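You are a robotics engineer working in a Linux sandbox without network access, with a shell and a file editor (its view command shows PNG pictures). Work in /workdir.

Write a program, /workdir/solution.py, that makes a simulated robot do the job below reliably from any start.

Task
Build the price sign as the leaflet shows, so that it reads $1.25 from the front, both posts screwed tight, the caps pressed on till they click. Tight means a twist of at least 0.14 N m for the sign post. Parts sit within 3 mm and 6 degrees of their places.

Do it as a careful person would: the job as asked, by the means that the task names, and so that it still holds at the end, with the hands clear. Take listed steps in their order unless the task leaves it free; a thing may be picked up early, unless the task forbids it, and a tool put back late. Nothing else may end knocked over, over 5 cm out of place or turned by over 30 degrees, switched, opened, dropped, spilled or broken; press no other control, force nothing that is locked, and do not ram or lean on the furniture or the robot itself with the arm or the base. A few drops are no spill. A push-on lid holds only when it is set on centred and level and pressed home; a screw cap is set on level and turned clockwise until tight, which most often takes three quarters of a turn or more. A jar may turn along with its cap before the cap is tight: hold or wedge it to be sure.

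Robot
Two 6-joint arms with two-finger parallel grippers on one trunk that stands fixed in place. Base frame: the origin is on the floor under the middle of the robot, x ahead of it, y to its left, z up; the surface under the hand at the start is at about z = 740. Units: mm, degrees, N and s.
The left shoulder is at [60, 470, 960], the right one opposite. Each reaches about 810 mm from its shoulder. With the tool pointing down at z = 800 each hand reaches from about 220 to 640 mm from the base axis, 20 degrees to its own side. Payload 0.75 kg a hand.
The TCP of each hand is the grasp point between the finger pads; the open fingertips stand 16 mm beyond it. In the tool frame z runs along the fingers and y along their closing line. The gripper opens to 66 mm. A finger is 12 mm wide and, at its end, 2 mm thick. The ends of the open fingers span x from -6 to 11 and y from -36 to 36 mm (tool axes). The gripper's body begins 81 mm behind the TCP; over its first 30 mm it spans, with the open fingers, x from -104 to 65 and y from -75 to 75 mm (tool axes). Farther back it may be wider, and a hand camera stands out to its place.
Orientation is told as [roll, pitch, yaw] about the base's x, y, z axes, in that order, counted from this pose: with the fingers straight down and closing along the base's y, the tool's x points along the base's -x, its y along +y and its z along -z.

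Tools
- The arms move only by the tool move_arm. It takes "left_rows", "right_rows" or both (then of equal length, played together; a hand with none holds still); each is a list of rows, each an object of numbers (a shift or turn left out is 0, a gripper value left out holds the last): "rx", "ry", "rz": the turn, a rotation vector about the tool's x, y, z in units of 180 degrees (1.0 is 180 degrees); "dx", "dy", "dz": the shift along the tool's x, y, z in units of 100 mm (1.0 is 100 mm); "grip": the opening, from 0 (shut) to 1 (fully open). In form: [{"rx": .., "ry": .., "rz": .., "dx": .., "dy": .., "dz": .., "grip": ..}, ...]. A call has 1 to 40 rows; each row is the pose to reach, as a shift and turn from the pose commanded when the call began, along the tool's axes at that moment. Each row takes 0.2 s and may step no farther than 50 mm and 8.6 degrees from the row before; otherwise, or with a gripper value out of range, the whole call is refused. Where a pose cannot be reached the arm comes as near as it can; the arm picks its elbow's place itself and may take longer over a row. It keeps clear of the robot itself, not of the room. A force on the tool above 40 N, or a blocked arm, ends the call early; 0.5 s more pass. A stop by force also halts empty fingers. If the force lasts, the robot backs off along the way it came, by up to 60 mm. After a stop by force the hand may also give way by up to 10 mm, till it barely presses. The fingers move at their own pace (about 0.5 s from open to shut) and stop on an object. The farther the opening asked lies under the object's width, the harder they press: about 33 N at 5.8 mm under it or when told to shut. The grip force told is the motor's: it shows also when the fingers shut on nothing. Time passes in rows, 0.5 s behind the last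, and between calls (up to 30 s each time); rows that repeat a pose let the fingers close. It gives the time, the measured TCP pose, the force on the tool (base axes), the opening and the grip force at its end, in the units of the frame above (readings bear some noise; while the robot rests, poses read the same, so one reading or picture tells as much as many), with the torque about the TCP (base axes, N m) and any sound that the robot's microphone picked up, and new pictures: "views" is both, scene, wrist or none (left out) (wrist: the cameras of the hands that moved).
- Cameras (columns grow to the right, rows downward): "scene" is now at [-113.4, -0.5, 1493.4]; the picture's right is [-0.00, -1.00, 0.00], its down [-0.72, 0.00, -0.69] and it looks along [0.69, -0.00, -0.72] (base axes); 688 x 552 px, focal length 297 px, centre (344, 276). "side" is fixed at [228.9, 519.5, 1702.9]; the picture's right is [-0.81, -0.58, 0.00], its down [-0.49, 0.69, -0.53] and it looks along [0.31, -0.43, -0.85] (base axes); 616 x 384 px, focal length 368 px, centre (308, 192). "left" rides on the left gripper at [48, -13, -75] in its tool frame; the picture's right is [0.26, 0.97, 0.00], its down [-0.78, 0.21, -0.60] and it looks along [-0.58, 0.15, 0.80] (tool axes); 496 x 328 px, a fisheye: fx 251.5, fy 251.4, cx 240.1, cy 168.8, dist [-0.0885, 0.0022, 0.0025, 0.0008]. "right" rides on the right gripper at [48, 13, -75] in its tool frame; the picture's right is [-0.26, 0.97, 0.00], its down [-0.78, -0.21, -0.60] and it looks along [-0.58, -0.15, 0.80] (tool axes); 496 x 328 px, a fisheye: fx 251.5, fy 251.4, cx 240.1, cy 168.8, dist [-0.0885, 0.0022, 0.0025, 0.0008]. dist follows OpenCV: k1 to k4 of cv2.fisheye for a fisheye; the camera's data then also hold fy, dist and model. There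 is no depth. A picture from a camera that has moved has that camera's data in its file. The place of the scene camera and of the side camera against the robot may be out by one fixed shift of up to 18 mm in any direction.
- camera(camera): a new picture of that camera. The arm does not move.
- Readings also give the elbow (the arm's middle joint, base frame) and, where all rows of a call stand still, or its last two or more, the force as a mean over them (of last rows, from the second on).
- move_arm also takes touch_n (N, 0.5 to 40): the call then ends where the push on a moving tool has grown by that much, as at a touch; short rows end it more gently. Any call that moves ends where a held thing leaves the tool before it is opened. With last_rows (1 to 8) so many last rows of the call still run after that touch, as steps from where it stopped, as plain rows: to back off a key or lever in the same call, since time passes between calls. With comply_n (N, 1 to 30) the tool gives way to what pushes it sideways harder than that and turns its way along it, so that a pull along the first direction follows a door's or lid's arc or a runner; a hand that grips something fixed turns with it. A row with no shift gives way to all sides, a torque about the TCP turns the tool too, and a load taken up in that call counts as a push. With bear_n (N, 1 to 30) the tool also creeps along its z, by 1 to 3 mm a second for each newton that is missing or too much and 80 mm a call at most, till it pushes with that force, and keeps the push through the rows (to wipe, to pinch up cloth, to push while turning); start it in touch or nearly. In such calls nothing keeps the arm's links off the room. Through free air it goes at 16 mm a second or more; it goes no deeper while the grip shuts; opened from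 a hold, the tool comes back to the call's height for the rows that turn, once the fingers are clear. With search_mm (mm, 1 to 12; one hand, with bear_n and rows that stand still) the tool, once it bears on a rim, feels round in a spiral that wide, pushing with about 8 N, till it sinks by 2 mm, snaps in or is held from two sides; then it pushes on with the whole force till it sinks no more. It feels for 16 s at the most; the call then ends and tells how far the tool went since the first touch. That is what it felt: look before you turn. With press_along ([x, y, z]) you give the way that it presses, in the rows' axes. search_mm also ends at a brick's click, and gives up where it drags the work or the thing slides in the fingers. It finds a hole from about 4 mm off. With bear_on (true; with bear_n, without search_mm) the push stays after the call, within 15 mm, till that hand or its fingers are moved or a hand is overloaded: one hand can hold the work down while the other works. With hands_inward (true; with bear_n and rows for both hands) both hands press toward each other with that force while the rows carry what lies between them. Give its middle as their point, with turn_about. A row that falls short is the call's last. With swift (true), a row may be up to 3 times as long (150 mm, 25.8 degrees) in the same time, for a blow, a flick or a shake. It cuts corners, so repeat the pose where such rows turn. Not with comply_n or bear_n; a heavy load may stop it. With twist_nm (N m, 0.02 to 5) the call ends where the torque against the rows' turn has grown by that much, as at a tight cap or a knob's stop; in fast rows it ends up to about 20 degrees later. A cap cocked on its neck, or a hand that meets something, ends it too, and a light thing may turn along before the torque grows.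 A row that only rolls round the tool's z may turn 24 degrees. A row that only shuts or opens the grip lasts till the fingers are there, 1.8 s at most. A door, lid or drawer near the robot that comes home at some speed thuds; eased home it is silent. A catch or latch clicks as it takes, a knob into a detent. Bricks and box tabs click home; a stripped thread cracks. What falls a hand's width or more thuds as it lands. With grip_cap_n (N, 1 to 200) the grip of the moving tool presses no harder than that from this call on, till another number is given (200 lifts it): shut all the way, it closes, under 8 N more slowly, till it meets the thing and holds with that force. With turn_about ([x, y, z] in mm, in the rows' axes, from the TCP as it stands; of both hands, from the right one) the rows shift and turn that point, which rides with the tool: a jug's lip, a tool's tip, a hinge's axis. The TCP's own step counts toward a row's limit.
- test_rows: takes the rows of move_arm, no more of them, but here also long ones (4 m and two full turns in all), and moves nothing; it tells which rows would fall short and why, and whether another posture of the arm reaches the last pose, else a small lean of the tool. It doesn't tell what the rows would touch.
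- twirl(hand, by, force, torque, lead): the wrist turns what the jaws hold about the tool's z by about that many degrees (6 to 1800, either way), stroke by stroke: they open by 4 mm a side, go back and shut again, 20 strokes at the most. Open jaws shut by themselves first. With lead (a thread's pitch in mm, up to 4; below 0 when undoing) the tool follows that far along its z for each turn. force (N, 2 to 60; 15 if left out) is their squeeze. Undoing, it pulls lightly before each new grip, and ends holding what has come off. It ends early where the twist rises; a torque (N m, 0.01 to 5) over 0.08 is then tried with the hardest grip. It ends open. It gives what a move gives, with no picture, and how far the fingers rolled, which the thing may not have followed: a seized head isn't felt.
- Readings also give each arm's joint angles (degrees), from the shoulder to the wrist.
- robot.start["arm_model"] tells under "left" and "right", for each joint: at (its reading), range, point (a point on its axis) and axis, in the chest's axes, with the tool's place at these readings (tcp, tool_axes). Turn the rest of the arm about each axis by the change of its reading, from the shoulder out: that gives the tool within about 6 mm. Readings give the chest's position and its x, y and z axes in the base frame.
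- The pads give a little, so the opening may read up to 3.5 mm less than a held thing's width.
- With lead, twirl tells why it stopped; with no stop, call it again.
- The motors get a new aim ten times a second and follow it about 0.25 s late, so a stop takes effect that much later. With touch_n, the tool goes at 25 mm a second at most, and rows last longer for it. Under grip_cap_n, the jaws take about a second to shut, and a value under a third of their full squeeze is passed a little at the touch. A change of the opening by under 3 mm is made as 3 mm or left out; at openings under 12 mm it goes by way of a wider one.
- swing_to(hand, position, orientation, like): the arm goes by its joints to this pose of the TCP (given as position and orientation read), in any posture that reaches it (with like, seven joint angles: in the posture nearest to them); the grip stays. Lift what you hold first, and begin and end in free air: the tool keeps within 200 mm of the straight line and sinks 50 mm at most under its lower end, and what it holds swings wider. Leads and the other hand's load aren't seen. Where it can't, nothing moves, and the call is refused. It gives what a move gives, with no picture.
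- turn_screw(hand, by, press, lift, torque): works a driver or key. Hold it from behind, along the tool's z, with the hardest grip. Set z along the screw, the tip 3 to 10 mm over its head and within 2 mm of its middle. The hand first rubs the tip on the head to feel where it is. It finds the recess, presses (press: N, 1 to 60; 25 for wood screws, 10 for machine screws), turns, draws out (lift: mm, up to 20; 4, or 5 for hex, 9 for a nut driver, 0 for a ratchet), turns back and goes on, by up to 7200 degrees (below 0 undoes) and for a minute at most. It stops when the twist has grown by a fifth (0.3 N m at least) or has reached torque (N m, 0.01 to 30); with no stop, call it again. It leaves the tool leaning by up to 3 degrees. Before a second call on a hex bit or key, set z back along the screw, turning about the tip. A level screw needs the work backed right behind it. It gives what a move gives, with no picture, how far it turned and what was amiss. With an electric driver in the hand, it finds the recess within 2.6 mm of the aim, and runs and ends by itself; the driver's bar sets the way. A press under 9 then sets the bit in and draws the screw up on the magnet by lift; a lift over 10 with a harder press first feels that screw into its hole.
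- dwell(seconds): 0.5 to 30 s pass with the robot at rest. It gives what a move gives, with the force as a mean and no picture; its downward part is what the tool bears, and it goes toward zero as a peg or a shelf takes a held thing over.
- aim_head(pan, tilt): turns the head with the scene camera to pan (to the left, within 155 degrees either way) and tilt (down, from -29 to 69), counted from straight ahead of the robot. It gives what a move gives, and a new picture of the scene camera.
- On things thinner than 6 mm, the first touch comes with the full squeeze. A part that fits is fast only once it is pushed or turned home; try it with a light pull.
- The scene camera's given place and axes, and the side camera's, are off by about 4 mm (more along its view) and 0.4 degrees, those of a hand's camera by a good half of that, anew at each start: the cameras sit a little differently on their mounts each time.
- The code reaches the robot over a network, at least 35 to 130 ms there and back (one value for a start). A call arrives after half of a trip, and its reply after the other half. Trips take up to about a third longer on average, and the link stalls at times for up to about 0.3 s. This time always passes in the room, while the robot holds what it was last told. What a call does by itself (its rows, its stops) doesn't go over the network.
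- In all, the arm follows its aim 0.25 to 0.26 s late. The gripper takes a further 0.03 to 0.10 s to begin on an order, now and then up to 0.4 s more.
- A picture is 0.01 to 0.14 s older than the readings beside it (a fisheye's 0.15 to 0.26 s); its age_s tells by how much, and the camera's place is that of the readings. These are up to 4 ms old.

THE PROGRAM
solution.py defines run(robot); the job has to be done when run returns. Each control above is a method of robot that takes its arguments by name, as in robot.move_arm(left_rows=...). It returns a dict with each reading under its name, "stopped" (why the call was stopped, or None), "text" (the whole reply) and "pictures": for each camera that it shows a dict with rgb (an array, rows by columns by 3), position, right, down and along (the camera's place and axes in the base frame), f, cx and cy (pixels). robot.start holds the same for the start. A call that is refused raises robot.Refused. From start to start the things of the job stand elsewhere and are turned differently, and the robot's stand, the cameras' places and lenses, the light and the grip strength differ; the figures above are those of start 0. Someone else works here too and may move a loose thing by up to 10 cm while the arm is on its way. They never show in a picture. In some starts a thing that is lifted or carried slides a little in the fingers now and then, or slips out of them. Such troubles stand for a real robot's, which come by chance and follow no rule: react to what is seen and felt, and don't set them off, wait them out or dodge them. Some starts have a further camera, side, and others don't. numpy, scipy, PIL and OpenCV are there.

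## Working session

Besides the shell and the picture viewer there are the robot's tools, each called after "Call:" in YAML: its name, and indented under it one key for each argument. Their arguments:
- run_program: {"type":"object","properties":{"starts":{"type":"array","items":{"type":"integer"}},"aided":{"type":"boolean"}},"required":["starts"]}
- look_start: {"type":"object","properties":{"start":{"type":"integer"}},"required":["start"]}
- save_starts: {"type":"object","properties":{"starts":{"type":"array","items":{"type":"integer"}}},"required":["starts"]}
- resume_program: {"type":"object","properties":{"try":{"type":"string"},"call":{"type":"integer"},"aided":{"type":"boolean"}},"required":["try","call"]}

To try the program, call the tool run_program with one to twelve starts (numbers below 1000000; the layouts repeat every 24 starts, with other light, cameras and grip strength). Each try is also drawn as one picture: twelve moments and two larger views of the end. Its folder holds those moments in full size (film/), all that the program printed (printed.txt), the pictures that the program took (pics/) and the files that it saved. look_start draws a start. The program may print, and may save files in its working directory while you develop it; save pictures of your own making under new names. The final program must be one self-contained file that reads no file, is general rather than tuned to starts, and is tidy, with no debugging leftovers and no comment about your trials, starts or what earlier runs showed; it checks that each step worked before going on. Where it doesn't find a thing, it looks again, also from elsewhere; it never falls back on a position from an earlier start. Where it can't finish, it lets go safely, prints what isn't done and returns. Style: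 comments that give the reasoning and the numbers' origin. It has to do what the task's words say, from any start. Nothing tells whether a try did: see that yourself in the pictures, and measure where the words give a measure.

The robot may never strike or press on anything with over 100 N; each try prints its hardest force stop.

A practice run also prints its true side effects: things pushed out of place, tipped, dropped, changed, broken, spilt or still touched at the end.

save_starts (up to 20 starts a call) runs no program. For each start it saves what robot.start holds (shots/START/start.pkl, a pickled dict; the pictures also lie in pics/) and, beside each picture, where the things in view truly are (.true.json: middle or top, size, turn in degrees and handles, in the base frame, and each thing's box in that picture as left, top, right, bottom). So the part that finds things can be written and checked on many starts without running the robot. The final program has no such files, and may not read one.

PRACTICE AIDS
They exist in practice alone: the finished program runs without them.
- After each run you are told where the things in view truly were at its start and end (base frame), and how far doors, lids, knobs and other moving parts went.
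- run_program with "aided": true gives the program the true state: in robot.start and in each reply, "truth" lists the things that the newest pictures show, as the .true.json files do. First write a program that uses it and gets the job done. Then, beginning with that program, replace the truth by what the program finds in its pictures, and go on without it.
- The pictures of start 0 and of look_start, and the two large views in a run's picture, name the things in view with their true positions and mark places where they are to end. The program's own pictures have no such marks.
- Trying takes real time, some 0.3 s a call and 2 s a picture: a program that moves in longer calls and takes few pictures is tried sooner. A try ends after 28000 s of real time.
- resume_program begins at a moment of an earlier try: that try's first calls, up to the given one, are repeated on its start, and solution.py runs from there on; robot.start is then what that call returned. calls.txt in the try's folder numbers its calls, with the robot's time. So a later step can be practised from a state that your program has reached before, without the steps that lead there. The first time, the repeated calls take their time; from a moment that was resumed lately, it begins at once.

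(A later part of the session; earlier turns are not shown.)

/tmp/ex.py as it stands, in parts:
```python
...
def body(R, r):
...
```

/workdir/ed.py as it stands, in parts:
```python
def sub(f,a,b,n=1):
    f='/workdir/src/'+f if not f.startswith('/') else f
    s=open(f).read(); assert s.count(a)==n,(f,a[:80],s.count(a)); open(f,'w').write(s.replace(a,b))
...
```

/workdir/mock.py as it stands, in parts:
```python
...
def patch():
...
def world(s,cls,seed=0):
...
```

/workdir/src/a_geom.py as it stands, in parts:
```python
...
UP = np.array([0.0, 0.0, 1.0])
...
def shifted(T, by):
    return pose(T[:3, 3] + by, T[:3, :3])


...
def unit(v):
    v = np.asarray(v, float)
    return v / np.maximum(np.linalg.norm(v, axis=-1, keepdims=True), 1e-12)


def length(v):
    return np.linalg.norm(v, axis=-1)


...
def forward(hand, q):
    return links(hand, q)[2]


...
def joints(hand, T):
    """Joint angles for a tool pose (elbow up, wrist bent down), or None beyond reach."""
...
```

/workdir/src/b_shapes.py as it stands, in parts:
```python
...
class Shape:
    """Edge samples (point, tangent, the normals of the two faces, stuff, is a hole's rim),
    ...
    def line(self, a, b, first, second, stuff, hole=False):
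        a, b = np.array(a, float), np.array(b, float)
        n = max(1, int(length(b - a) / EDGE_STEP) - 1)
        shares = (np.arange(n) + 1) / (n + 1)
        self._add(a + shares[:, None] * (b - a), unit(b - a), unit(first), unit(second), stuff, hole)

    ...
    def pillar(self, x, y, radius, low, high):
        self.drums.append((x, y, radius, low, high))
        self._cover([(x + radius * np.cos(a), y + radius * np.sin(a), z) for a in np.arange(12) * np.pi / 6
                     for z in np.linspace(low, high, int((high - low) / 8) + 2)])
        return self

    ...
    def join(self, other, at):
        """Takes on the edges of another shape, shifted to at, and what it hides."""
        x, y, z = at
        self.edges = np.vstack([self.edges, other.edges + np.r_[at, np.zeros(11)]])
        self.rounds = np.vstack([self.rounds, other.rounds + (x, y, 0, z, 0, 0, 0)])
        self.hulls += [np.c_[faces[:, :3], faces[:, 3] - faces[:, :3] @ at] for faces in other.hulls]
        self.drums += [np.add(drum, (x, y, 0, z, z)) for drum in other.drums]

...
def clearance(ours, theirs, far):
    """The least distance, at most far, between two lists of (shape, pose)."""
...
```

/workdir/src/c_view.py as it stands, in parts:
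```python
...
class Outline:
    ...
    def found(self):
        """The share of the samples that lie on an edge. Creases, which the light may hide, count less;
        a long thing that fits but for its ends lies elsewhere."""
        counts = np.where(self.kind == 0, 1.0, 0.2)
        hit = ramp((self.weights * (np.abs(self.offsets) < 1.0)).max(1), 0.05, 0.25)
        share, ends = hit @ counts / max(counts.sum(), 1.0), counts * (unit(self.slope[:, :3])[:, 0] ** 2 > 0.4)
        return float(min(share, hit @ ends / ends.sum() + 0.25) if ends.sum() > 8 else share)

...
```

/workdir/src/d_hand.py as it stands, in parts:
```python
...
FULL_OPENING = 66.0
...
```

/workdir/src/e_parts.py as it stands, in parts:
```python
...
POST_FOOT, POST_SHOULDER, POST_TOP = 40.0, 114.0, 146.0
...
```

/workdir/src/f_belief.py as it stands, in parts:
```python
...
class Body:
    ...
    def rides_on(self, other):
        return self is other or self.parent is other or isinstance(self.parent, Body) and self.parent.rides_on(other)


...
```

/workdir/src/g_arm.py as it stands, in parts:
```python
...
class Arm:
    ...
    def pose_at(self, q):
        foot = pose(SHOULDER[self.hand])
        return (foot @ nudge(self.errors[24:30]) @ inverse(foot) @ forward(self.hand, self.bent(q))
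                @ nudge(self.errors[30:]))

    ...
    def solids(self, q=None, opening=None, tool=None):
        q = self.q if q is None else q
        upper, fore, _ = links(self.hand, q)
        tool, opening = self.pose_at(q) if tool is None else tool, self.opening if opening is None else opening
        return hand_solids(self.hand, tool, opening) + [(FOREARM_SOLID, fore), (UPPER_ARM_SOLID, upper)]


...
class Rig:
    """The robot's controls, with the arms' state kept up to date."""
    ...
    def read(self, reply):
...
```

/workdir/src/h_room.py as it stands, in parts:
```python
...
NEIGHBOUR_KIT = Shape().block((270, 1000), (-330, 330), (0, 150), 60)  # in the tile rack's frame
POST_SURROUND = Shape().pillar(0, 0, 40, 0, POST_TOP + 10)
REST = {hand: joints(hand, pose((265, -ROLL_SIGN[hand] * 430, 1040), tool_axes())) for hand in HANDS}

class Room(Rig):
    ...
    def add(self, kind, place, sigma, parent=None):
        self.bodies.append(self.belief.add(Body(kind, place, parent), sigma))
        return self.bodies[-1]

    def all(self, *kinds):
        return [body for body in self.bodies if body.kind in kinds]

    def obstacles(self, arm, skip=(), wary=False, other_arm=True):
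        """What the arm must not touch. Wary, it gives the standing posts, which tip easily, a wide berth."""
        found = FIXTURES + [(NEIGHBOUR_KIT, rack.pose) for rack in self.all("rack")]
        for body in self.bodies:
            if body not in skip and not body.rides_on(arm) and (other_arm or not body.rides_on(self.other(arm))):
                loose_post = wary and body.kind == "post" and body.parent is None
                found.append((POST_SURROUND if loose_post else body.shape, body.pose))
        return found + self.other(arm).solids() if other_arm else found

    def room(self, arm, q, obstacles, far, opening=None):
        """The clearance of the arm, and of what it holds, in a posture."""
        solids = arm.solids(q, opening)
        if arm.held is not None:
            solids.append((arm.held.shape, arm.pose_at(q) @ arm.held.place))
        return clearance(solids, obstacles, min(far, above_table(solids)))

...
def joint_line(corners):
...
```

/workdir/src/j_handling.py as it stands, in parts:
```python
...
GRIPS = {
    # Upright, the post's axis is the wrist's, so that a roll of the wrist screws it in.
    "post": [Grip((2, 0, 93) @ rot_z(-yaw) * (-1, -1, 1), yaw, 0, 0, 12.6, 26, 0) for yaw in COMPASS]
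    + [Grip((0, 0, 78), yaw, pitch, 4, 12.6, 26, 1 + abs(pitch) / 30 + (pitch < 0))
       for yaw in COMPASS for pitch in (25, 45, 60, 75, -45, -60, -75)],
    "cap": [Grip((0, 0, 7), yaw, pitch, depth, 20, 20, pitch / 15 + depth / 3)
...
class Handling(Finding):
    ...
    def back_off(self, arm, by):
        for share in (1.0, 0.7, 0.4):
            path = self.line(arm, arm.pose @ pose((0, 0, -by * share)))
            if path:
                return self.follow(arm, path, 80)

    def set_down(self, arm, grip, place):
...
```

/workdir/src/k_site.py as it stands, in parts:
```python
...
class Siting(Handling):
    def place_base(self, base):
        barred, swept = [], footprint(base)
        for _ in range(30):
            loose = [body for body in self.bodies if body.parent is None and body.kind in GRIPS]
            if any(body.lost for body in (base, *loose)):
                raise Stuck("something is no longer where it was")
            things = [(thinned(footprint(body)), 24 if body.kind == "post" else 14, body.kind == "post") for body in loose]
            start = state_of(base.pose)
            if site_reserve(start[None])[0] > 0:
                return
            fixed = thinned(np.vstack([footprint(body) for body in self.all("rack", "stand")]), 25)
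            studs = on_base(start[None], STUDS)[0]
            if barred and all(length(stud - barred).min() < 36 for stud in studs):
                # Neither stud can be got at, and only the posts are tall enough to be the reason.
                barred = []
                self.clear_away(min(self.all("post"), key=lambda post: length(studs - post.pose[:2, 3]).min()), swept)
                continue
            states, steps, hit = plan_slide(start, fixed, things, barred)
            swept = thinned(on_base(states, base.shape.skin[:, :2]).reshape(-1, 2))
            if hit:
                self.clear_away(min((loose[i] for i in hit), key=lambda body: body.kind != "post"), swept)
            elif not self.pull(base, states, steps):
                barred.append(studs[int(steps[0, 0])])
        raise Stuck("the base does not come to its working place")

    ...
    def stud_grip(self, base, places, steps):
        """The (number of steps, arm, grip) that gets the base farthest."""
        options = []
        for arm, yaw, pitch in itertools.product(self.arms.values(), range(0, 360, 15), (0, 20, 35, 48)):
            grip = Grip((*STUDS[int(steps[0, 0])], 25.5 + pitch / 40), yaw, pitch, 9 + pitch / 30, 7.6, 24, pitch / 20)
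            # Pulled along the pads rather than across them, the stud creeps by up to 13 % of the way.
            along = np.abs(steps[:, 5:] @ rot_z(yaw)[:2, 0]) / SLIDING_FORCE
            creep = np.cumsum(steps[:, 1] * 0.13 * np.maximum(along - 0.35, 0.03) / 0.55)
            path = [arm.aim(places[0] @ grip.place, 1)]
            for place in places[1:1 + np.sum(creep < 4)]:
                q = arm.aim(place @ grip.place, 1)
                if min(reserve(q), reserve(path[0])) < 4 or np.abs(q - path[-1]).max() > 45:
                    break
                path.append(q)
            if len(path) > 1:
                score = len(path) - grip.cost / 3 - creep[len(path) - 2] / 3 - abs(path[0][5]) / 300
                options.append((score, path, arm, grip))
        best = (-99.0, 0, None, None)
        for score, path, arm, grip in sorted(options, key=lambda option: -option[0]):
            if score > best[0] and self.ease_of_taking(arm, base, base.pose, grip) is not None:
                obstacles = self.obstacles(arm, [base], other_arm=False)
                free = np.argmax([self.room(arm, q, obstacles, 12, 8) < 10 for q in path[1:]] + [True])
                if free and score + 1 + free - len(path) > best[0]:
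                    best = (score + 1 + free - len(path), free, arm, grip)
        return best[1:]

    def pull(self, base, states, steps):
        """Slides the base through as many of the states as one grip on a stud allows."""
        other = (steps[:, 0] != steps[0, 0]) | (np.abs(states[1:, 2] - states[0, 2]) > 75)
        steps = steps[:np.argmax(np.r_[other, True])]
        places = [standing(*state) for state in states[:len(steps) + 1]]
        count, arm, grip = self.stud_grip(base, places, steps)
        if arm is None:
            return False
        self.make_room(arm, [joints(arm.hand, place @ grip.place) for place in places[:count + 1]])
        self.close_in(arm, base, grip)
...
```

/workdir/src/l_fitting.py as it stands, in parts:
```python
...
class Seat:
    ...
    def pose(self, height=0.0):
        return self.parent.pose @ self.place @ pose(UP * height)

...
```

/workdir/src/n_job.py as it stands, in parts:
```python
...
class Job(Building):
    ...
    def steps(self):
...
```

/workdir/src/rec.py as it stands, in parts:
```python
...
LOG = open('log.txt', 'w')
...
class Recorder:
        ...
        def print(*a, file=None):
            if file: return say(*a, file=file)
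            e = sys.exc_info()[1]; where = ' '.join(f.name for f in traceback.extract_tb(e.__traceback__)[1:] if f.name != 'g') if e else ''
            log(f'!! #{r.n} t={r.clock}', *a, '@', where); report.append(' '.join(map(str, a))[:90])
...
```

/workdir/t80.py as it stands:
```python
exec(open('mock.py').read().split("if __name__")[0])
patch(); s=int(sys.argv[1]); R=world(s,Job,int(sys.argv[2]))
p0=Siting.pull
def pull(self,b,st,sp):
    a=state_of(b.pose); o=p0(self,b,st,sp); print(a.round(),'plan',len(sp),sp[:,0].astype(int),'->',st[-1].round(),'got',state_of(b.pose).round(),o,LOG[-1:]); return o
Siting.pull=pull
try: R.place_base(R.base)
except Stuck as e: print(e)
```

```bash
cd /workdir && cat mock.py mockall.sh && cat src/b_shapes.py | sed -n 120,176p
```

```text
# offline kinematic mock: python mock.py 'code using R' layouts...
from dev import *; exec(source()); from lay import things; import traceback
KINDS = {'sign base': 'base', 'sign post': 'post', 'post cap': 'cap', 'tile rail': 'tile rail', 'grooved rail': 'grooved rail'}
class Mock:
    class Refused(Exception): pass
    def __init__(s):
        s.cmd={h:forward(h,REST[h]+sag(h,REST[h])) for h in HANDS}; s.q={h:REST[h].copy() for h in HANDS}; s.w={h:66. for h in HANDS}; s.clock=0; s.n=0; s.strain={h:0 for h in HANDS}; s.start=s.reply()
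    def reply(s):
        r=dict(clock=s.clock,stopped=None,text='',pictures={})
        for h in HANDS:
            T=forward(h,s.q[h]); r[h+'_position']=T[:3,3]; r[h+'_orientation']=Rotation.from_matrix(T[:3,:3]@DOWN).as_euler('xyz',degrees=True); r[h+'_joint angles']=np.insert(s.q[h],2,0); r[h+'_grip_width']=s.w[h]; r[h+'_contact_force']=np.zeros(3); r[h+'_torque']=UP*.3
        return r
    def move_arm(s,**k):
        s.n+=1
        for h in HANDS:
            rows=k.get(h+'_rows')
            if rows:
                assert len(rows)<=40; prev=pose(); s.clock+=.2*len(rows)+.6
                for w in rows:
                    T=nudge(np.array([w[k] for k in("dx","dy","dz","rx","ry","rz")])*sigmas(100.,180.)); g=gap(prev,T); prev=T
                    assert length(g[:3])<=50 and (length(g[3:])<=8.6 or length(g[:5])<.01 and abs(g[5])<=24),g
                    if 'grip' in w: s.w[h]=w['grip']*66
                s.cmd[h]=s.cmd[h]@T
        return s.reply()
    def dwell(s,seconds): s.n+=1; s.clock+=seconds+.4; return s.reply()
def patch():
    f0=Rig.follow
    def follow(self,arm,path,*a,**k):
        assert all(q is not None for q in path)
        self.robot.q[arm.hand]=np.array(path[-1]); out=f0(self,arm,path,*a,**k)
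        if k.get('push') is not None and abs(k['push'][2])>10: self.clicks+=1
        return 'torque' if 'twist_nm' in k else out
    Rig.follow=follow
    def look(self,*arms):
        self.call('dwell',seconds=.5)
        for b in self.all('post'):
            if b.parent is self.base: b.place=b.place.copy(); b.place[2,3]=POST_SEAT
        return {b:1. for b in self.bodies}
    Finding.look=look
    def clasp(self,arm,grip,what): self.grip(arm,grip.width); V and print('   %s takes %s yaw %d pitch %d at %s t=%d'%(arm.hand,what,grip.yaw,grip.pitch,grip.point,self.robot.clock)); LOG.append(what[:2]+what[-1]+':'+arm.hand[0]+str(grip.pitch)+('/%d'%gap(grip.place,grip.approach)[3].round() if 'card' in what else ''))
    Handling.clasp=clasp
    r0=Building.roll
    def roll(self,arm,to,**k):
        r0(self,arm,to,**k); self.robot.q[arm.hand][5]=to; self.read(self.robot.reply()); return 'torque' if k else None
    Building.roll=roll
V=False; LOG=[]
def world(s,cls,seed=0):
    R=cls(Mock()); rng=np.random.default_rng(seed+s)
    for a in R.arms.values():
        a.command=R.robot.cmd[a.hand]
        if seed: a.errors[:]=rng.normal(size=len(ARM_SIGMAS))*ARM_SIGMAS; a.refresh()
    for t in things(s):
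        x,y,_=t['centre']; n=t['name']
        if n in KINDS: R.add(KINDS[n],standing(x,y,t['yaw']),np.zeros(6))
        if n=='five tile':
            rack=R.add('rack',standing(588,y-78,-90),np.zeros(6))
            for (k,p),sign in zip(CONTENTS['rack'],'53$.271'): R.tiles[sign]=R.add(k,pose(p),np.zeros(6),rack)
        if n=='red header card':
            st=R.add('stand',standing(638,y,-90),np.zeros(6)); R.add('header card',pose((0,22,4.5)),np.zeros(6),st); R.add('foot card',pose((0,-22,4.5)),np.zeros(6),st)
    for b in R.bodies: b.checked=True
    R.base=R.all('base')[0]
    return R
if __name__=='__main__':
    patch(); V='-v' in sys.argv; cls=Job if 'Job' in globals() else Building; seed=int(next((a[2:] for a in sys.argv if a.startswith('-s')),0))
    for s in [int(a) for a in sys.argv[1:] if a[0]!='-'] or range(24):
        R=world(s,cls,seed); t=time.process_time(); LOG.clear(); err=''
        try:
            for name,step in list(R.steps())[1:]: step()
            R.finish()
        except Stuck as e: err='STUCK '+name+': '+str(e)+' '+' '.join(f.name for f in traceback.extract_tb(e.__traceback__)[2:])
        print(s,'cpu %.0f'%(time.process_time()-t),'t=%d'%R.robot.clock,' '.join(LOG),err,flush=True)
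(python mock.py $1 0 1 2 3 4 5 6 7 8 9 10 11 > /tmp/a.txt 2>&1 & python mock.py $1 12 13 14 15 16 17 18 19 20 21 22 23 > /tmp/b.txt 2>&1; wait; cat /tmp/a.txt /tmp/b.txt | sed -E 's/(pot:l0 )+/P /; s/(tie:r[0-9]+ |poe:r[0-9]+ )+/T /; s/pot:l45 //g' | cut -c1-250 > /tmp/c.txt; grep -c -v STUCK /tmp/c.txt; grep -E "STUCK|Error" /tmp/c.txt)
        cosine = (radial * radius + rising * (z - eye[2])) / np.maximum(radial * far, 1e-6)
        for s in (-1, 1):
            angle = bearing + s * np.arccos(np.clip(cosine, -1, 1))
            P = np.c_[x + radius * np.cos(angle), y + radius * np.sin(angle), z]
            N = np.c_[radial * np.cos(angle), radial * np.sin(angle), rising]
            found.append(np.c_[P, unit(np.cross(N, eye - P)), N, stuff, 0 * z][np.abs(cosine) < 1])
        return np.vstack(found)

    def hides(self, eye, points, grow):
        """Which of the points lie behind or in a solid that is grown by so many mm."""
        ray = points - eye
        ray = np.where(np.abs(ray) < 1e-9, 1e-9, ray)
        hidden = np.zeros(len(points), bool)
        for faces in self.hulls:
            rate = ray @ faces[:, :3].T
            t = (grow - faces[:, :3] @ eye - faces[:, 3]) / np.where(rate == 0, 1e-12, rate)
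            enter, leave = np.where(rate < 0, t, -np.inf).max(1), np.where(rate < 0, np.inf, t).min(1)
            hidden |= (enter < np.minimum(leave, 1)) & (leave > 0)
        for x, y, radius, low, high in self.drums:
            offset = eye[:2] - (x, y)
            a, b = np.sum(ray[:, :2] ** 2, 1), ray[:, :2] @ offset
            square = b * b - a * (offset @ offset - (radius + grow) ** 2)
            root = np.sqrt(np.maximum(square, 0))
            t = np.stack([(low - grow - eye[2]) / ray[:, 2], (high + grow - eye[2]) / ray[:, 2]])
            enter, leave = np.maximum(t.min(0), (-b - root) / a), np.minimum(t.max(0), (-b + root) / a)
            hidden |= (square > 0) & (enter < np.minimum(leave, 1)) & (leave > 0)
        return hidden

    def distance(self, points, far):
        """A lower bound of the points' least distance from the solids, at most far."""
        points = points[np.all((points > self.low - far) & (points < self.high + far), 1)]
        if not len(points):
            return far
        found = [(points @ faces[:, :3].T + faces[:, 3]).max(1).min() for faces in self.hulls]
        for x, y, radius, low, high in self.drums:
            found.append(np.maximum(length(points[:, :2] - (x, y)) - radius,
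                                    np.abs(points[:, 2] - (low + high) / 2) - (high - low) / 2).min())
        return min(far, *found)


def clearance(ours, theirs, far):
    """The least distance, at most far, between two lists of (shape, pose)."""
    if not ours or not theirs:
        return far
    centres = np.array([carry(T, (shape.low + shape.high) / 2) for shape, T in theirs])
    radii = np.array([length(shape.high - shape.low) / 2 for shape, _ in theirs])
    for shape, T in ours:
        back = inverse(T)
        outside = np.maximum(np.maximum(shape.low - carry(back, centres), carry(back, centres) - shape.high), 0)
        for i in np.flatnonzero(length(outside) - radii < far):
            other, there = theirs[i][0], back @ theirs[i][1]
            far = min(shape.distance(carry(there, other.skin), far), other.distance(carry(inverse(there), shape.skin), far))
            if far < -5:
                return far
    return far
```

```bash
cd /workdir && cat > audit.py <<'E'
# python audit.py [-sSEED] [-uSTEPS] layouts : model clearances of every move in the mock, by caller
exec(open('mock.py').read().split("if __name__")[0])
patch()
seed=int(next((a[2:] for a in sys.argv if a.startswith('-s')),0)); upto=int(next((a[2:] for a in sys.argv if a.startswith('-u')),99))
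OUT={}
def audit(self,arm,path,openings):
    names=[f.name for f in traceback.extract_stack()[:-2] if f.name not in('<module>','follow','slide','<lambda>','clasp')]
    loc=sys._getframe(2); parts=set()
    while loc is not None:
        for k in ('part','post','card','tile','cap','rail'):
            if loc.f_code.co_name not in('<module>','place_base') and isinstance(loc.f_locals.get(k),Body): parts.add(loc.f_locals[k])
        loc=loc.f_back
    for b in self.bodies:
        if b.rides_on(arm) or b in parts: continue
        lim=22 if b.kind=='post' and b.parent is None else 3
        for q in path:
            for o in openings:
                sol=arm.solids(q,o)
                if b.kind=='base' and 'pull' in names: continue
                c=clearance(sol,[(b.shape,b.pose)],lim)
                if arm.held is not None and b.parent is None and b.kind in GRIPS: c=min(c,clearance([(arm.held.shape,arm.pose_at(q)@arm.held.place)],[(b.shape,b.pose)],lim))
                if c<lim:
                    key=(b.kind+('*' if b.parent is None else ''),'>'.join(names[-2:])); OUT[key]=min(c,OUT.get(key,99))
f1=Rig.follow
def follow(self,arm,path,speed,opening=None,**k):
    audit(self,arm,joint_line([arm.q,*path]),[arm.opening if opening is None else opening]); return f1(self,arm,path,speed,opening,**k)
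Rig.follow=follow
g1=Rig.grip
def grip(self,arm,opening,**k):
    audit(self,arm,[arm.q],[opening]); return g1(self,arm,opening,**k)
Rig.grip=grip
for s in [int(a) for a in sys.argv[1:] if a[0]!='-'] or range(24):
    R=world(s,Job,seed); LOG.clear(); OUT.clear(); err=''
    try:
        for name,step in list(R.steps())[1:upto]: step()
    except Stuck as e: err='STUCK '+name+': '+str(e)
    print(s,'t=%d'%R.robot.clock,' '.join(LOG) if upto<99 else '',err,'|','; '.join('%s %s %.0f'%(*k,v) for k,v in OUT.items()),flush=True)
E
export OMP_NUM_THREADS=1
(timeout 570 python audit.py -u4 0 1 2 3 4 5 6 7 8 9 10 11 > /tmp/a.txt 2>&1 & timeout 570 python audit.py -u4 12 13 14 15 16 17 18 19 20 21 22 23 > /tmp/b.txt 2>&1; wait; cat /tmp/a.txt /tmp/b.txt | sed -E 's/(pot:l0 )+/P /' | cut -c1-420)
```

```text
0 t=340 til:l0 std:l0 std:l0 P  | post* place_base>pull 7; post* approach>travel 21; post* pull>close_in 18; post* take>close_in 21; post* fetch>take 21; post* take>lift 21
1 t=364 P std:l35 std:l20 std:l0 pot:l0 pot:l0 pot:l0 pot:l0 pot:l0 pot:l0 pot:l0 pot:l0 pot:l0 pot:l0 pot:l0 pot:l0 pot:l0 pot:l0 pot:l0 pot:l0 pot:l0 pot:l0  | 
2 t=361 std:r20 std:l20 std:l20 P  | post* pull>close_in 13; post* place_base>pull 13; post* pull>back_off 18
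3 t=351 std:r20 std:l0 std:l0 P  | post* take>close_in 17; post* fetch>take 16; post* take>lift 16
4 t=338 til:l0 std:l0 std:l0 P  | post* take>close_in 22; post* fetch>take 19; post* take>lift 19
5 t=346 std:l0 std:l0 std:l0 P  | post* place_base>pull 7; post* pull>back_off 18; post* approach>travel 15; post* pull>close_in 11
6 t=303 std:l0 std:l0 P  | 
7 t=320 std:l0 std:l0 P  | 
8 t=431 std:l0 std:l20 std:l0 std:l0 std:l0 std:l0 P  | post* place_base>pull 10; post* pull>back_off 10; post* take>close_in 19
9 t=367 til:l0 std:l0 std:l20 pot:l25 P  | post* take>close_in 16; post* relocate>take 16; post* take>lift 16; post* set_down>travel 18
12 t=408 std:r20 std:l48 std:l35 std:l0 std:l20 P  | post* approach>travel -1; post* pull>close_in 21; post* place_base>pull -1; post* pull>back_off -1
13 t=347 std:l0 std:l20 std:l0 P  | post* approach>travel 19; post* pull>close_in 16; post* place_base>pull 10
14 t=310 std:l35 std:l35 P  | post* take>close_in 21
15 t=377 std:l48 std:l20 std:l0 P  | post* place_base>pull 13
16 t=416 til:r15 std:l48 std:l20 std:l20 std:l0 P  | post* approach>travel 5; post* pull>close_in 5; post* place_base>pull 19
17 t=321 std:l0 std:l0 P  | post* take>close_in 17
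18 t=520 std:l35 std:l35 std:l35 std:l20 std:l0 std:l0 std:l35 std:l0 P std:l35 std:l0 pot:l0 pot:l0 pot:l0 pot:l0 pot:l0 pot:l0 pot:l0 pot:l0 pot:l0 pot:l0 pot:l0 pot:l0 pot:l0 pot:l0 pot:l0 pot:l0 pot:l0 pot:l0  | post* approach>travel 0; post* pull>close_in 17; post* place_base>pull 0; post* pull>back_off 0
```

```bash
cd /workdir && cat ed.py && cat > /tmp/e1.py <<'E'
from ed import sub, cut
sub('h_room.py','''POST_SURROUND = Shape().pillar(0, 0, 40, 0, POST_TOP + 10)
''','''# A standing post tips at a touch, so it is given a berth: a wide one on long moves, which are the least exact.
POST_BERTH = {wary: Shape().pillar(0, 0, 40 if wary else 20, 0, POST_TOP + 10) for wary in (False, True)}
''')
sub('h_room.py','''        """What the arm must not touch. Wary, it gives the standing posts, which tip easily, a wide berth."""
''','''        """What the arm must not touch."""
''')
sub('h_room.py','''                loose_post = wary and body.kind == "post" and body.parent is None
                found.append((POST_SURROUND if loose_post else body.shape, body.pose))
''','''                loose_post = body.kind == "post" and body.parent is None
                found.append((POST_BERTH[wary] if loose_post else body.shape, body.pose))
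''')
sub('j_handling.py','''        for share in (1.0, 0.7, 0.4):
            path = self.line(arm, arm.pose @ pose((0, 0, -by * share)))
            if path:
                return self.follow(arm, path, 80)
''','''        """Draws the hand back along its fingers, or more steeply if that would bring it near a standing post."""
        posts = [(POST_BERTH[False], post.pose) for post in self.all("post")
                 if post.parent is None and length((post.pose - arm.pose)[:2, 3]) > 25]
        needed = clearance(arm.solids(), posts, 6) - 1
        for share, steepness in itertools.product((1.0, 0.7, 0.4), (0, 1, 9)):
            path = self.line(arm, shifted(arm.pose, by * share * unit(steepness * UP - arm.pose[:3, 2])))
            if path and all(clearance(arm.solids(q), posts, 6) >= needed for q in path):
                return self.follow(arm, path, 80)
''')
sub('k_site.py','''                free = np.argmax([self.room(arm, q, obstacles, 12, 8) < 10 for q in path[1:]] + [True])
                if free and''','''                free = next((i for i, q in enumerate(path) if not self.can_pull(arm, q, obstacles)), len(path)) - 1
                if free > 0 and''')
sub('k_site.py','''    def pull(self, base, states, steps):
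''','''    def can_pull(self, arm, q, obstacles):
        """Whether the hand has room in a posture, and also on its way there or back, where it is open."""
        way = [(joints(arm.hand, forward(arm.hand, q) @ pose((0, 0, -back))), opening, needed)
               for back, opening, needed in ((0, 8, 10), (35, 32, 5), (70, FULL_OPENING, 5))]
        return all(at is None or self.room(arm, at, obstacles, needed, opening) >= needed for at, opening, needed in way)

    def pull(self, base, states, steps):
''')
E
python /tmp/e1.py; grep -n "POST_SURROUND" src/*.py *.py; sed -n 1,60p src/rec.py
```

```text
def sub(f,a,b,n=1):
    f='/workdir/src/'+f if not f.startswith('/') else f
    s=open(f).read(); assert s.count(a)==n,(f,a[:80],s.count(a)); open(f,'w').write(s.replace(a,b))
def cut(f,a,b,new):
    "replaces from the start of a up to (not including) b"
    f='/workdir/src/'+f; s=open(f).read(); assert s.count(a)==1,(f,a,s.count(a)); i=s.index(a); j=s.index(b,i+1) if b else len(s); open(f,'w').write(s[:i]+new+s[j:])
solution.py:1073:POST_SURROUND = Shape().pillar(0, 0, 40, 0, POST_TOP + 10)
solution.py:1095:                found.append((POST_SURROUND if loose_post else body.shape, body.pose))
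# ---- development only ----
import pickle, zlib, time, traceback, os, base64, sys, io
np.set_printoptions(precision=2, suppress=True, linewidth=220)
LOG = open('log.txt', 'w')
def log(*a):
    print(*a, file=LOG); LOG.flush()
class TimeUp(Exception): pass
class Recorder:
    def __init__(s, robot, n=0, limit=1e9):
        s._r = robot; s.start = robot.start; s.Refused = robot.Refused; s.n = n; s.clock = 0; s.truth = {}; s.limit = limit
        s.file = open('log.pk', 'wb'); s.keep('start', {}, robot.start)
    def keep(s, name, kw, r):
        r = dict(r)
        if r.get('pictures'): r['pictures'] = {k: dict(p, rgb=cv2.imencode('.png', np.asarray(p['rgb']), [cv2.IMWRITE_PNG_COMPRESSION, 1])[1]) for k, p in r['pictures'].items()}
        pickle.dump((name, kw, r, s.n), s.file); s.file.flush()
    def note(s, tag, data): pickle.dump(('note', tag, data, s.n), s.file)
    def __getattr__(s, name):
        f = getattr(s._r, name)
        def g(**kw):
            if s.clock > s.limit: raise TimeUp()
            s.n += 1
            try: r = f(**kw)
            except s.Refused as e: log(f'  #{s.n} REFUSED {name}', str(e)[:300]); s.n -= REFUSED_NOT_COUNTED; raise
            s.keep(name, kw, r); s.clock = r.get('clock', s.clock)
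            if name == 'camera':
                for t in r.get('truth') or []: s.truth[t['name'], round(t['centre'][0] / 8), round(t['centre'][1] / 8)] = (s.n, t)
            opts = {k: v for k, v in kw.items() if not k.endswith('_rows') and k not in ('like', 'position', 'orientation', 'seconds', 'camera')}
            known = ('clock', 'left_', 'right_', 'chest', 'head pan', 'truth', 'left joints allow', 'right joints allow', 'taken', 'stops so far')
            extra = ' / '.join(l for l in r['text'].split('\n') if not l.startswith(known))[:500]
            if r.get('stopped') or extra or (opts and name not in ('swing_to', 'aim_head')):
                h = kw.get('hand', 'left' if 'left_rows' in kw else 'right')
                log(f'  #{s.n} t={s.clock} {name} {h} {opts} -> p{r.get(h + "_position")} F{r.get(h + "_contact_force")} T{r.get(h + "_torque")} w{r.get(h + "_grip_width")} |', extra)
            return r
        return g
REFUSED_NOT_COUNTED = 0
def dev_draw(view, outlines, scale=2, gamma=0.7):
    im = (255 * (view.rgb[..., ::-1] / 255) ** gamma).astype(np.uint8)
    im = cv2.resize(im, None, fx=scale, fy=scale, interpolation=cv2.INTER_CUBIC)
    for o, good in outlines:
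        if not len(o.pixels): continue
        ok = (o.weights * (np.abs(o.offsets) < 1.0)).max(1) > 0.15
        for p, g in zip(o.pixels, ok):
            cv2.circle(im, tuple(np.round(((p + .5) * scale - .5) * 16).astype(int)), 11, ((0, 255, 0) if g else (255, 0, 255)) if good else (255, 255, 0), -1, cv2.LINE_AA, 4)
    return im[::-1, ::-1] if view.dist is not None else im
def dev_state(job):
    return dict(arms={h: (a.q.copy(), a.opening, a.pose.copy(), a.camera.pose.copy()) for h, a in job.arms.items()},
                bodies=[(b.kind, b.pose.copy(), b.lost, getattr(b.parent, 'hand', None) or (job.bodies.index(b.parent) if b.parent else None)) for b in job.bodies])
SHORT = {'tile rail': 'Trail', 'grooved rail': 'Grail', 'point tile': 'pt', 'header card': 'head', 'foot card': 'foot'}
def dev_pickle(job):
    ids = {id(v): ('g', k) for k, v in globals().items() if isinstance(v, type) and v.__module__ == Body.__module__}
    ids.update({id(v): ('s', k) for k, v in SHAPES.items()}); ids[id(job.robot)] = ('r', 0); ids[id(job.views)] = ('v', 0)
    class P(pickle.Pickler):
        def persistent_id(self, o): return ids.get(id(o))
    reply = job.reply; job.reply = {k: v for k, v in reply.items() if k != 'pictures'}
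    f = io.BytesIO(); P(f).dump(job); job.reply = reply
    return f.getvalue()
def dev_dump(job, tag):
    os.makedirs('ck', exist_ok=True); r = job.robot
    open(f'ck/{r.n:04d}_{"".join(c if c.isalnum() else "_" for c in tag)}.pkl', 'wb').write(dev_pickle(job))
def dev_load(robot, blob):
```

```bash
cd /workdir && export OMP_NUM_THREADS=1
(timeout 570 python audit.py -u2 0 1 2 3 4 5 6 7 8 9 10 11 > /tmp/a.txt 2>&1 & timeout 570 python audit.py -u2 12 13 14 15 16 17 18 19 20 21 22 23 > /tmp/b.txt 2>&1; wait; cat /tmp/a.txt /tmp/b.txt | sed -E 's/(pot:l0 )+/P /' | cut -c1-420)
```

```text
0 t=97 til:l0 std:l0 std:l35 std:l0  | post* place_base>pull 17
1 t=101 P std:l35 std:l20 std:l0  | 
2 t=96 std:r20 std:l35 std:l20  | post* place_base>pull 21
3 t=89 std:r20 std:l0 std:l0  | 
4 t=72 til:l0 std:l0 std:l0  | 
5 t=83 std:l35 std:l0 std:l20  | 
6 t=41 std:l0 std:l0  | 
7 t=55 std:l0 std:l0  | 
8 t=171 std:l0 std:l35 std:l0 std:l0 std:l0 std:l20 std:l0  | post* place_base>pull 20
9 t=71 til:l0 std:l0 std:l20  | post* take>close_in 16; post* relocate>take 16; post* take>lift 16; post* set_down>travel 18
10 t=24 std:l0  | 
11 t=118 std:l0 std:l20 std:l0 std:l0  | post* place_base>pull 20
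12 t=141 std:r20 std:l48 std:l20 std:l0 std:l20  | 
13 t=85 std:l35 std:l20 std:l0  | 
14 t=44 std:l35 std:l35  | 
15 t=109 std:l48 std:l35 std:l0  | 
16 t=151 til:r15 std:l35 std:l35 std:l20 std:l0  | 
17 t=54 std:l0 std:l0  | 
18 t=277 std:l20 std:l35 std:l35 std:l20 std:l0 std:l0 std:l35 std:l0 P std:l35 std:l0 std:l0  | post* place_base>pull 19; post* pull>back_off 19; post* approach>travel 19
19 t=157 std:l35 std:l0 std:l0 std:l35 std:l20 std:l0  | 
20 t=52 std:l0 std:l35  | post* pull>close_in 19; post* place_base>pull 19
21 t=69 std:l0 std:l35  | 
22 t=47 std:l0 std:l0  | 
23 t=22 std:l0  | 
```

```bash
cd /workdir && export OMP_NUM_THREADS=1; (python t80.py 18 0 > /tmp/a.txt & python t80.py 8 0 > /tmp/b.txt; wait; cat /tmp/a.txt; echo; cat /tmp/b.txt) | cut -c1-260; ls v | head -50; cat lay.py | head -30
```

```text
[592.  65. 113.] plan 37 [1 1 1 1 1 1 1 0 0 0 0 0 0 0 0 0 0 0 0 0 0 0 0 0 0 1 1 1 1 1 1 1 1 0 0 0 0] -> [352. 101. -15.] got [631.  46. 102.] True ['std:l20']
[631.  46. 102.] plan 32 [1 1 0 0 0 0 0 0 0 0 0 0 0 0 0 0 0 0 0 1 1 1 1 1 1 1 0 0 0 0 0 0] -> [358.  98. -18.] got [651.  32.  96.] True ['std:l35']
[651.  32.  96.] plan 30 [0 0 0 0 0 0 0 0 0 0 0 0 0 0 0 0 0 1 1 1 1 1 1 1 0 0 0 0 0 0] -> [358.  98. -18.] got [651.  32.  96.] False ['std:l35']
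[651.  32.  96.] plan 34 [1 1 1 1 0 0 0 0 0 0 0 0 1 1 1 1 1 1 0 0 0 0 0 0 0 0 1 1 1 1 1 0 0 0] -> [355.  97. -13.] got [623.  54. 105.] True ['std:l35']
[623.  54. 105.] plan 32 [1 1 0 0 0 0 0 0 0 0 1 1 1 1 1 1 0 0 0 0 0 0 0 0 1 1 1 1 1 0 0 0] -> [355.  97. -13.] got [592.  72. 114.] True ['std:l20']
[592.  72. 114.] plan 30 [0 0 0 0 0 0 0 0 1 1 1 1 1 1 0 0 0 0 0 0 0 0 1 1 1 1 1 0 0 0] -> [355.  97. -13.] got [592.  72. 114.] False ['std:l20']
[592.  72. 114.] plan 34 [1 1 1 1 0 0 0 0 1 1 1 1 1 1 1 0 0 0 0 0 0 0 0 0 0 1 1 1 1 1 1 0 0 0] -> [358.  93. -12.] got [564. 131. 113.] True ['std:l0']
[564. 131. 113.] plan 34 [0 0 0 0 1 1 1 1 1 1 1 0 0 0 0 0 0 0 0 0 0 1 1 1 1 1 1 1 0 0 0 0 0 0] -> [353. 104. -24.] got [564. 131. 113.] False ['std:l0']
[564. 131. 113.] plan 36 [1 1 0 0 0 0 1 1 1 1 1 1 1 1 0 0 0 0 0 0 0 0 0 0 1 1 1 1 1 1 0 0 0 0 0 0] -> [353. 101. -16.] got [552. 175. 109.] True ['std:l0']
[552. 175. 109.] plan 35 [0 0 0 0 1 1 1 1 1 1 1 1 1 1 0 0 0 0 0 0 0 0 0 0 0 1 1 1 1 1 0 0 0 0 0] -> [353.  96. -13.] got [506. 172.  92.] True ['std:l35']
[506. 172.  92.] plan 29 [1 1 1 1 1 1 1 1 1 0 0 0 0 0 0 0 0 0 1 1 1 1 1 1 0 0 0 0 0] -> [353. 106. -23.] got [550.  82.  77.] True ['std:l0']
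[550.  82.  77.] plan 19 [0 0 0 0 0 0 0 0 0 0 0 0 1 1 1 1 1 1 1] -> [349.  96. -13.] got [435. 153.  25.] True ['std:l35']
[435. 153.  25.] plan 9 [0 0 1 1 1 1 1 1 1] -> [349.  96. -13.] got [422. 178.  15.] True ['std:l0']
[422. 178.  15.] plan 7 [1 1 1 1 1 1 1] -> [349.  96. -13.] got [349.  96. -13.] True ['std:l0']

[476.  70. 166.] plan 35 [1 1 1 1 1 0 0 0 0 0 0 0 0 1 1 1 0 0 0 0 0 0 0 0 0 1 1 1 1 1 1 1 1 0 0] -> [348. 112. 324.] got [ 406.   15. -172.] True ['std:l0']
[ 406.   15. -172.] plan 36 [0 0 0 0 0 0 0 0 0 0 0 0 0 0 0 0 0 0 0 0 0 0 1 1 1 1 1 1 1 1 1 1 1 0 0 0] -> [350. 122. -29.] got [ 447.   93. -147.] True ['std:l35']
[ 447.   93. -147.] plan 27 [0 0 0 0 0 0 0 0 0 0 0 0 0 0 0 1 1 1 1 1 1 1 1 0 0 0 0] -> [339. 105. -41.] got [ 406.  100. -137.] True ['std:l0']
[ 406.  100. -137.] plan 26 [0 0 0 0 0 0 0 0 0 0 0 0 1 1 1 1 1 1 1 1 1 1 1 0 0 0] -> [348. 122. -31.] got [ 330.   85. -122.] True ['std:l0']
[ 330.   85. -122.] plan 19 [0 0 0 0 0 0 1 1 1 1 1 1 1 1 1 1 0 0 0] -> [347. 106. -31.] got [260. 134. -92.] True ['std:l0']
[260. 134. -92.] plan 13 [1 1 1 1 1 1 1 1 1 1 0 0 0] -> [343. 113. -36.] got [382. 114. -47.] True ['std:l20']
[382. 114. -47.] plan 3 [0 0 0] -> [343. 113. -36.] got [343. 113. -36.] True ['std:l0']
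a.png
b.png
rec_old.py
from dev import *; import cv2
def things(s):
    T={}
    for f in glob.glob(f'/workdir/shots/{s}/pics/*.true.json'):
        for t in json.load(open(f))['things']: T[(t['name'],tuple(t['centre']))]=t
    return list(T.values())
if __name__=='__main__':
  ims=[]; k=0.3
  for s in range(24):
    im=np.full((190,350,3),255,np.uint8); P=lambda x,y:(int((600-y)*k),int((780-x)*k))
    for y in (470,-470): cv2.circle(im,P(60,y),int(585*k),(200,200,200),1)
    def rect(x,y,a,b,yaw,c,th=-1):
        u=np.array([np.cos(np.radians(yaw)),np.sin(np.radians(yaw))]); v=np.array([-u[1],u[0]])
        pts=np.array([P(*(np.array([x,y])+i*u*a/2+j*v*b/2)) for i,j in((1,1),(1,-1),(-1,-1),(-1,1))])
        cv2.fillPoly(im,[pts],c) if th<0 else cv2.polylines(im,[pts],True,c,1); cv2.polylines(im,[pts],True,c,1); return v
    rect(335,90,264,95,-90,(0,200,0),1)
    for t in things(s):
        n=t['name']; c={'sign base':(220,120,40),'tile rail':(0,0,0),'grooved rail':(90,90,90),'sign post':(160,0,160),'post cap':(0,0,255)}.get(n,(0,190,220) if 'tile' in n else (120,120,255) if 'card' in n else (190,190,190))
        x,y=t['centre'][:2]; v=rect(x,y,*t['size'][:2],t['yaw'],c)
        if n=='sign base': cv2.circle(im,P(*(np.array([x,y])-32*v)),3,(255,255,255),-1)
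    cv2.putText(im,str(s),(3,14),0,0.5,(0,0,0)); cv2.rectangle(im,(0,0),(349,189),(0,0,0)); ims.append(im)
  sheet(ims,4)
```

```bash
cd /workdir && grep -H -i -E 'slipped|left the tool|leaves the tool|thud' runs/01[6-9]_*/log.txt runs/02*/log.txt | cut -c1-260 | head -40
```

```text
runs/016_start25/log.txt:  #77 t=111.4 move_arm left {} -> p[601.0, 177.8, 773.1] F[0.4, 0.3, 1.1] T[0.21, 0.07, 0.1] w0.0 | stopped in row 5 (left hand): the held thing left the tool; the commanded pose is now the measured one
runs/016_start25/log.txt:  #96 t=137.1 move_arm left {} -> p[531.7, 174.6, 772.9] F[-0.8, 0.4, -0.9] T[-0.03, -0.18, -0.03] w0.0 | stopped in row 3 (left hand): the held thing left the tool; the commanded pose is now the measured one
runs/016_start27/log.txt:  #419 t=639.6 move_arm right {} -> p[342.8, -60.1, 859.7] F[-0.5, -1.5, -0.7] T[0.09, -0.18, 0.03] w0.0 | stops so far: 1 / stopped in row 8 (right hand): the held thing left the tool; the commanded pose is now the measured one
runs/016_start27/log.txt:!! #420 t=640.4 the tile rail: the right arm was stopped: stopped in row 8 (right hand): the held thing left the tool; the commanded pose is now the measured one @ hang_rail fetch_for fetch relocate set_down travel
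runs/016_start38/log.txt:  #62 t=103.2 move_arm left {} -> p[244.0, 170.1, 773.1] F[1.5, 0.4, 0.1] T[0.19, 0.05, -0.02] w0.0 | stopped in row 3 (left hand): the held thing left the tool; the commanded pose is now the measured one
runs/016_start47/log.txt:  #355 t=556.3 move_arm left {} -> p[293.6, 7.8, 785.1] F[-2.7, 4.9, 0.9] T[-0.2, -0.08, -0.03] w0.0 | stops so far: 1 / stopped in row 5 (left hand): the held thing left the tool; the commanded pose is now the measured one
runs/016_start47/log.txt:!! #356 t=557.0 the tile rail: the tile rail has slipped out @ hang_rail fetch_for fetch take check_hold
runs/018_start48/log.txt:  #83 t=140.0 move_arm left {} -> p[309.0, 163.4, 769.5] F[-0.8, 0.5, -0.1] T[0.07, -0.02, -0.05] w0.0 | stopped in row 5 (left hand): the held thing left the tool; the commanded pose is now the measured one
runs/018_start48/log.txt:  #112 t=185.5 move_arm left {} -> p[262.4, 196.6, 771.6] F[-1.7, 1.9, -0.6] T[-0.21, -0.11, 0.07] w0.0 | stopped in row 3 (left hand): the held thing left the tool; the commanded pose is now the measured one
runs/018_start55/log.txt:  #604 t=848.2 move_arm right {} -> p[352.4, -172.8, 786.4] F[1.5, 2.5, -0.4] T[-0.01, -0.03, 0.04] w0.0 | stopped in row 6 (right hand): the held thing left the tool; the commanded pose is now the measured one
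runs/018_start55/log.txt:!! #605 t=849.1 bringing the grooved rail within reach: the grooved rail has slipped out @ gather_rail relocate take check_hold
runs/018_start55/log.txt:  #629 t=890.2 move_arm right {} -> p[361.7, -131.5, 838.7] F[2.4, 2.8, 0.4] T[-0.08, 0.16, -0.02] w0.0 | stopped in row 8 (right hand): the held thing left the tool; the commanded pose is now the measured one
runs/018_start55/log.txt:!! #630 t=891.0 bringing the grooved rail within reach: the right arm was stopped: stopped in row 8 (right hand): the held thing left the tool; the commanded pose is now the measured one @ gather_rail relocate set_down travel
runs/020_start66/log.txt:  #204 t=312.7 move_arm left {} -> p[528.0, 46.5, 786.8] F[-2.1, 1.9, -0.6] T[-0.14, -0.2, -0.04] w0.0 | stopped in row 5 (left hand): the held thing left the tool; the commanded pose is now the measured one
runs/020_start69/log.txt:  #49 t=79.5 move_arm left {} -> p[262.6, 67.7, 774.6] F[-0.6, 1.5, 0.0] T[-0.1, -0.1, -0.05] w0.0 | stopped in row 4 (left hand): the held thing left the tool; the commanded pose is now the measured one
runs/020_start69/log.txt:  #860 t=1219.7 move_arm left {} -> p[341.3, 132.7, 961.8] F[-0.6, 2.0, -2.6] T[-0.16, 0.02, -0.16] w21.8 | heard: thud
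runs/021_start76/log.txt:  #53 t=79.2 move_arm left {} -> p[376.3, 152.0, 771.3] F[1.3, -2.0, 0.2] T[0.17, 0.15, -0.04] w0.0 | stopped in row 6 (left hand): the held thing left the tool; the commanded pose is now the measured one
runs/021_start76/log.txt:  #94 t=126.7 move_arm left {} -> p[578.3, 125.2, 778.7] F[2.6, -1.0, -0.3] T[0.17, 0.12, -0.04] w0.0 | stopped in row 5 (left hand): the held thing left the tool; the commanded pose is now the measured one
runs/021_start76/log.txt:  #114 t=150.3 move_arm left {} -> p[552.5, 134.0, 779.9] F[6.6, -4.6, -0.8] T[0.16, 0.08, -0.1] w0.0 | stopped in row 4 (left hand): the held thing left the tool; the commanded pose is now the measured one
runs/021_start80/log.txt:  #110 t=177.3 move_arm left {} -> p[394.3, 7.1, 776.7] F[-1.2, 0.8, 0.1] T[-0.06, 0.06, 0.05] w0.0 | stopped in row 3 (left hand): the held thing left the tool; the commanded pose is now the measured one
runs/021_start83/log.txt:  #109 t=172.3 move_arm left {} -> p[480.7, 43.9, 777.0] F[-1.3, 2.7, 0.7] T[-0.19, -0.04, 0.01] w0.0 | stopped in row 1 (left hand): the held thing left the tool; the commanded pose is now the measured one
runs/022_start86/log.txt:  #56 t=102.4 move_arm left {} -> p[329.0, 152.4, 772.9] F[0.1, -0.6, -0.4] T[-0.03, -0.07, -0.06] w0.0 | stopped in row 1 (left hand): the held thing left the tool; the commanded pose is now the measured one
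runs/022_start87/log.txt:  #414 t=658.2 move_arm left {} -> p[300.2, -18.6, 785.3] F[1.3, -4.7, 0.7] T[0.26, 0.09, -0.04] w0.0 | stopped in row 6 (left hand): the held thing left the tool; the commanded pose is now the measured one
runs/022_start87/log.txt:!! #415 t=658.9 the tile rail: the tile rail has slipped out @ hang_rail fetch_for fetch take check_hold
runs/022_start93/log.txt:  #44 t=79.0 move_arm left {} -> p[280.5, 81.7, 771.3] F[-1.8, 2.7, -0.1] T[-0.17, -0.18, -0.06] w0.0 | stopped in row 5 (left hand): the held thing left the tool; the commanded pose is now the measured one
```

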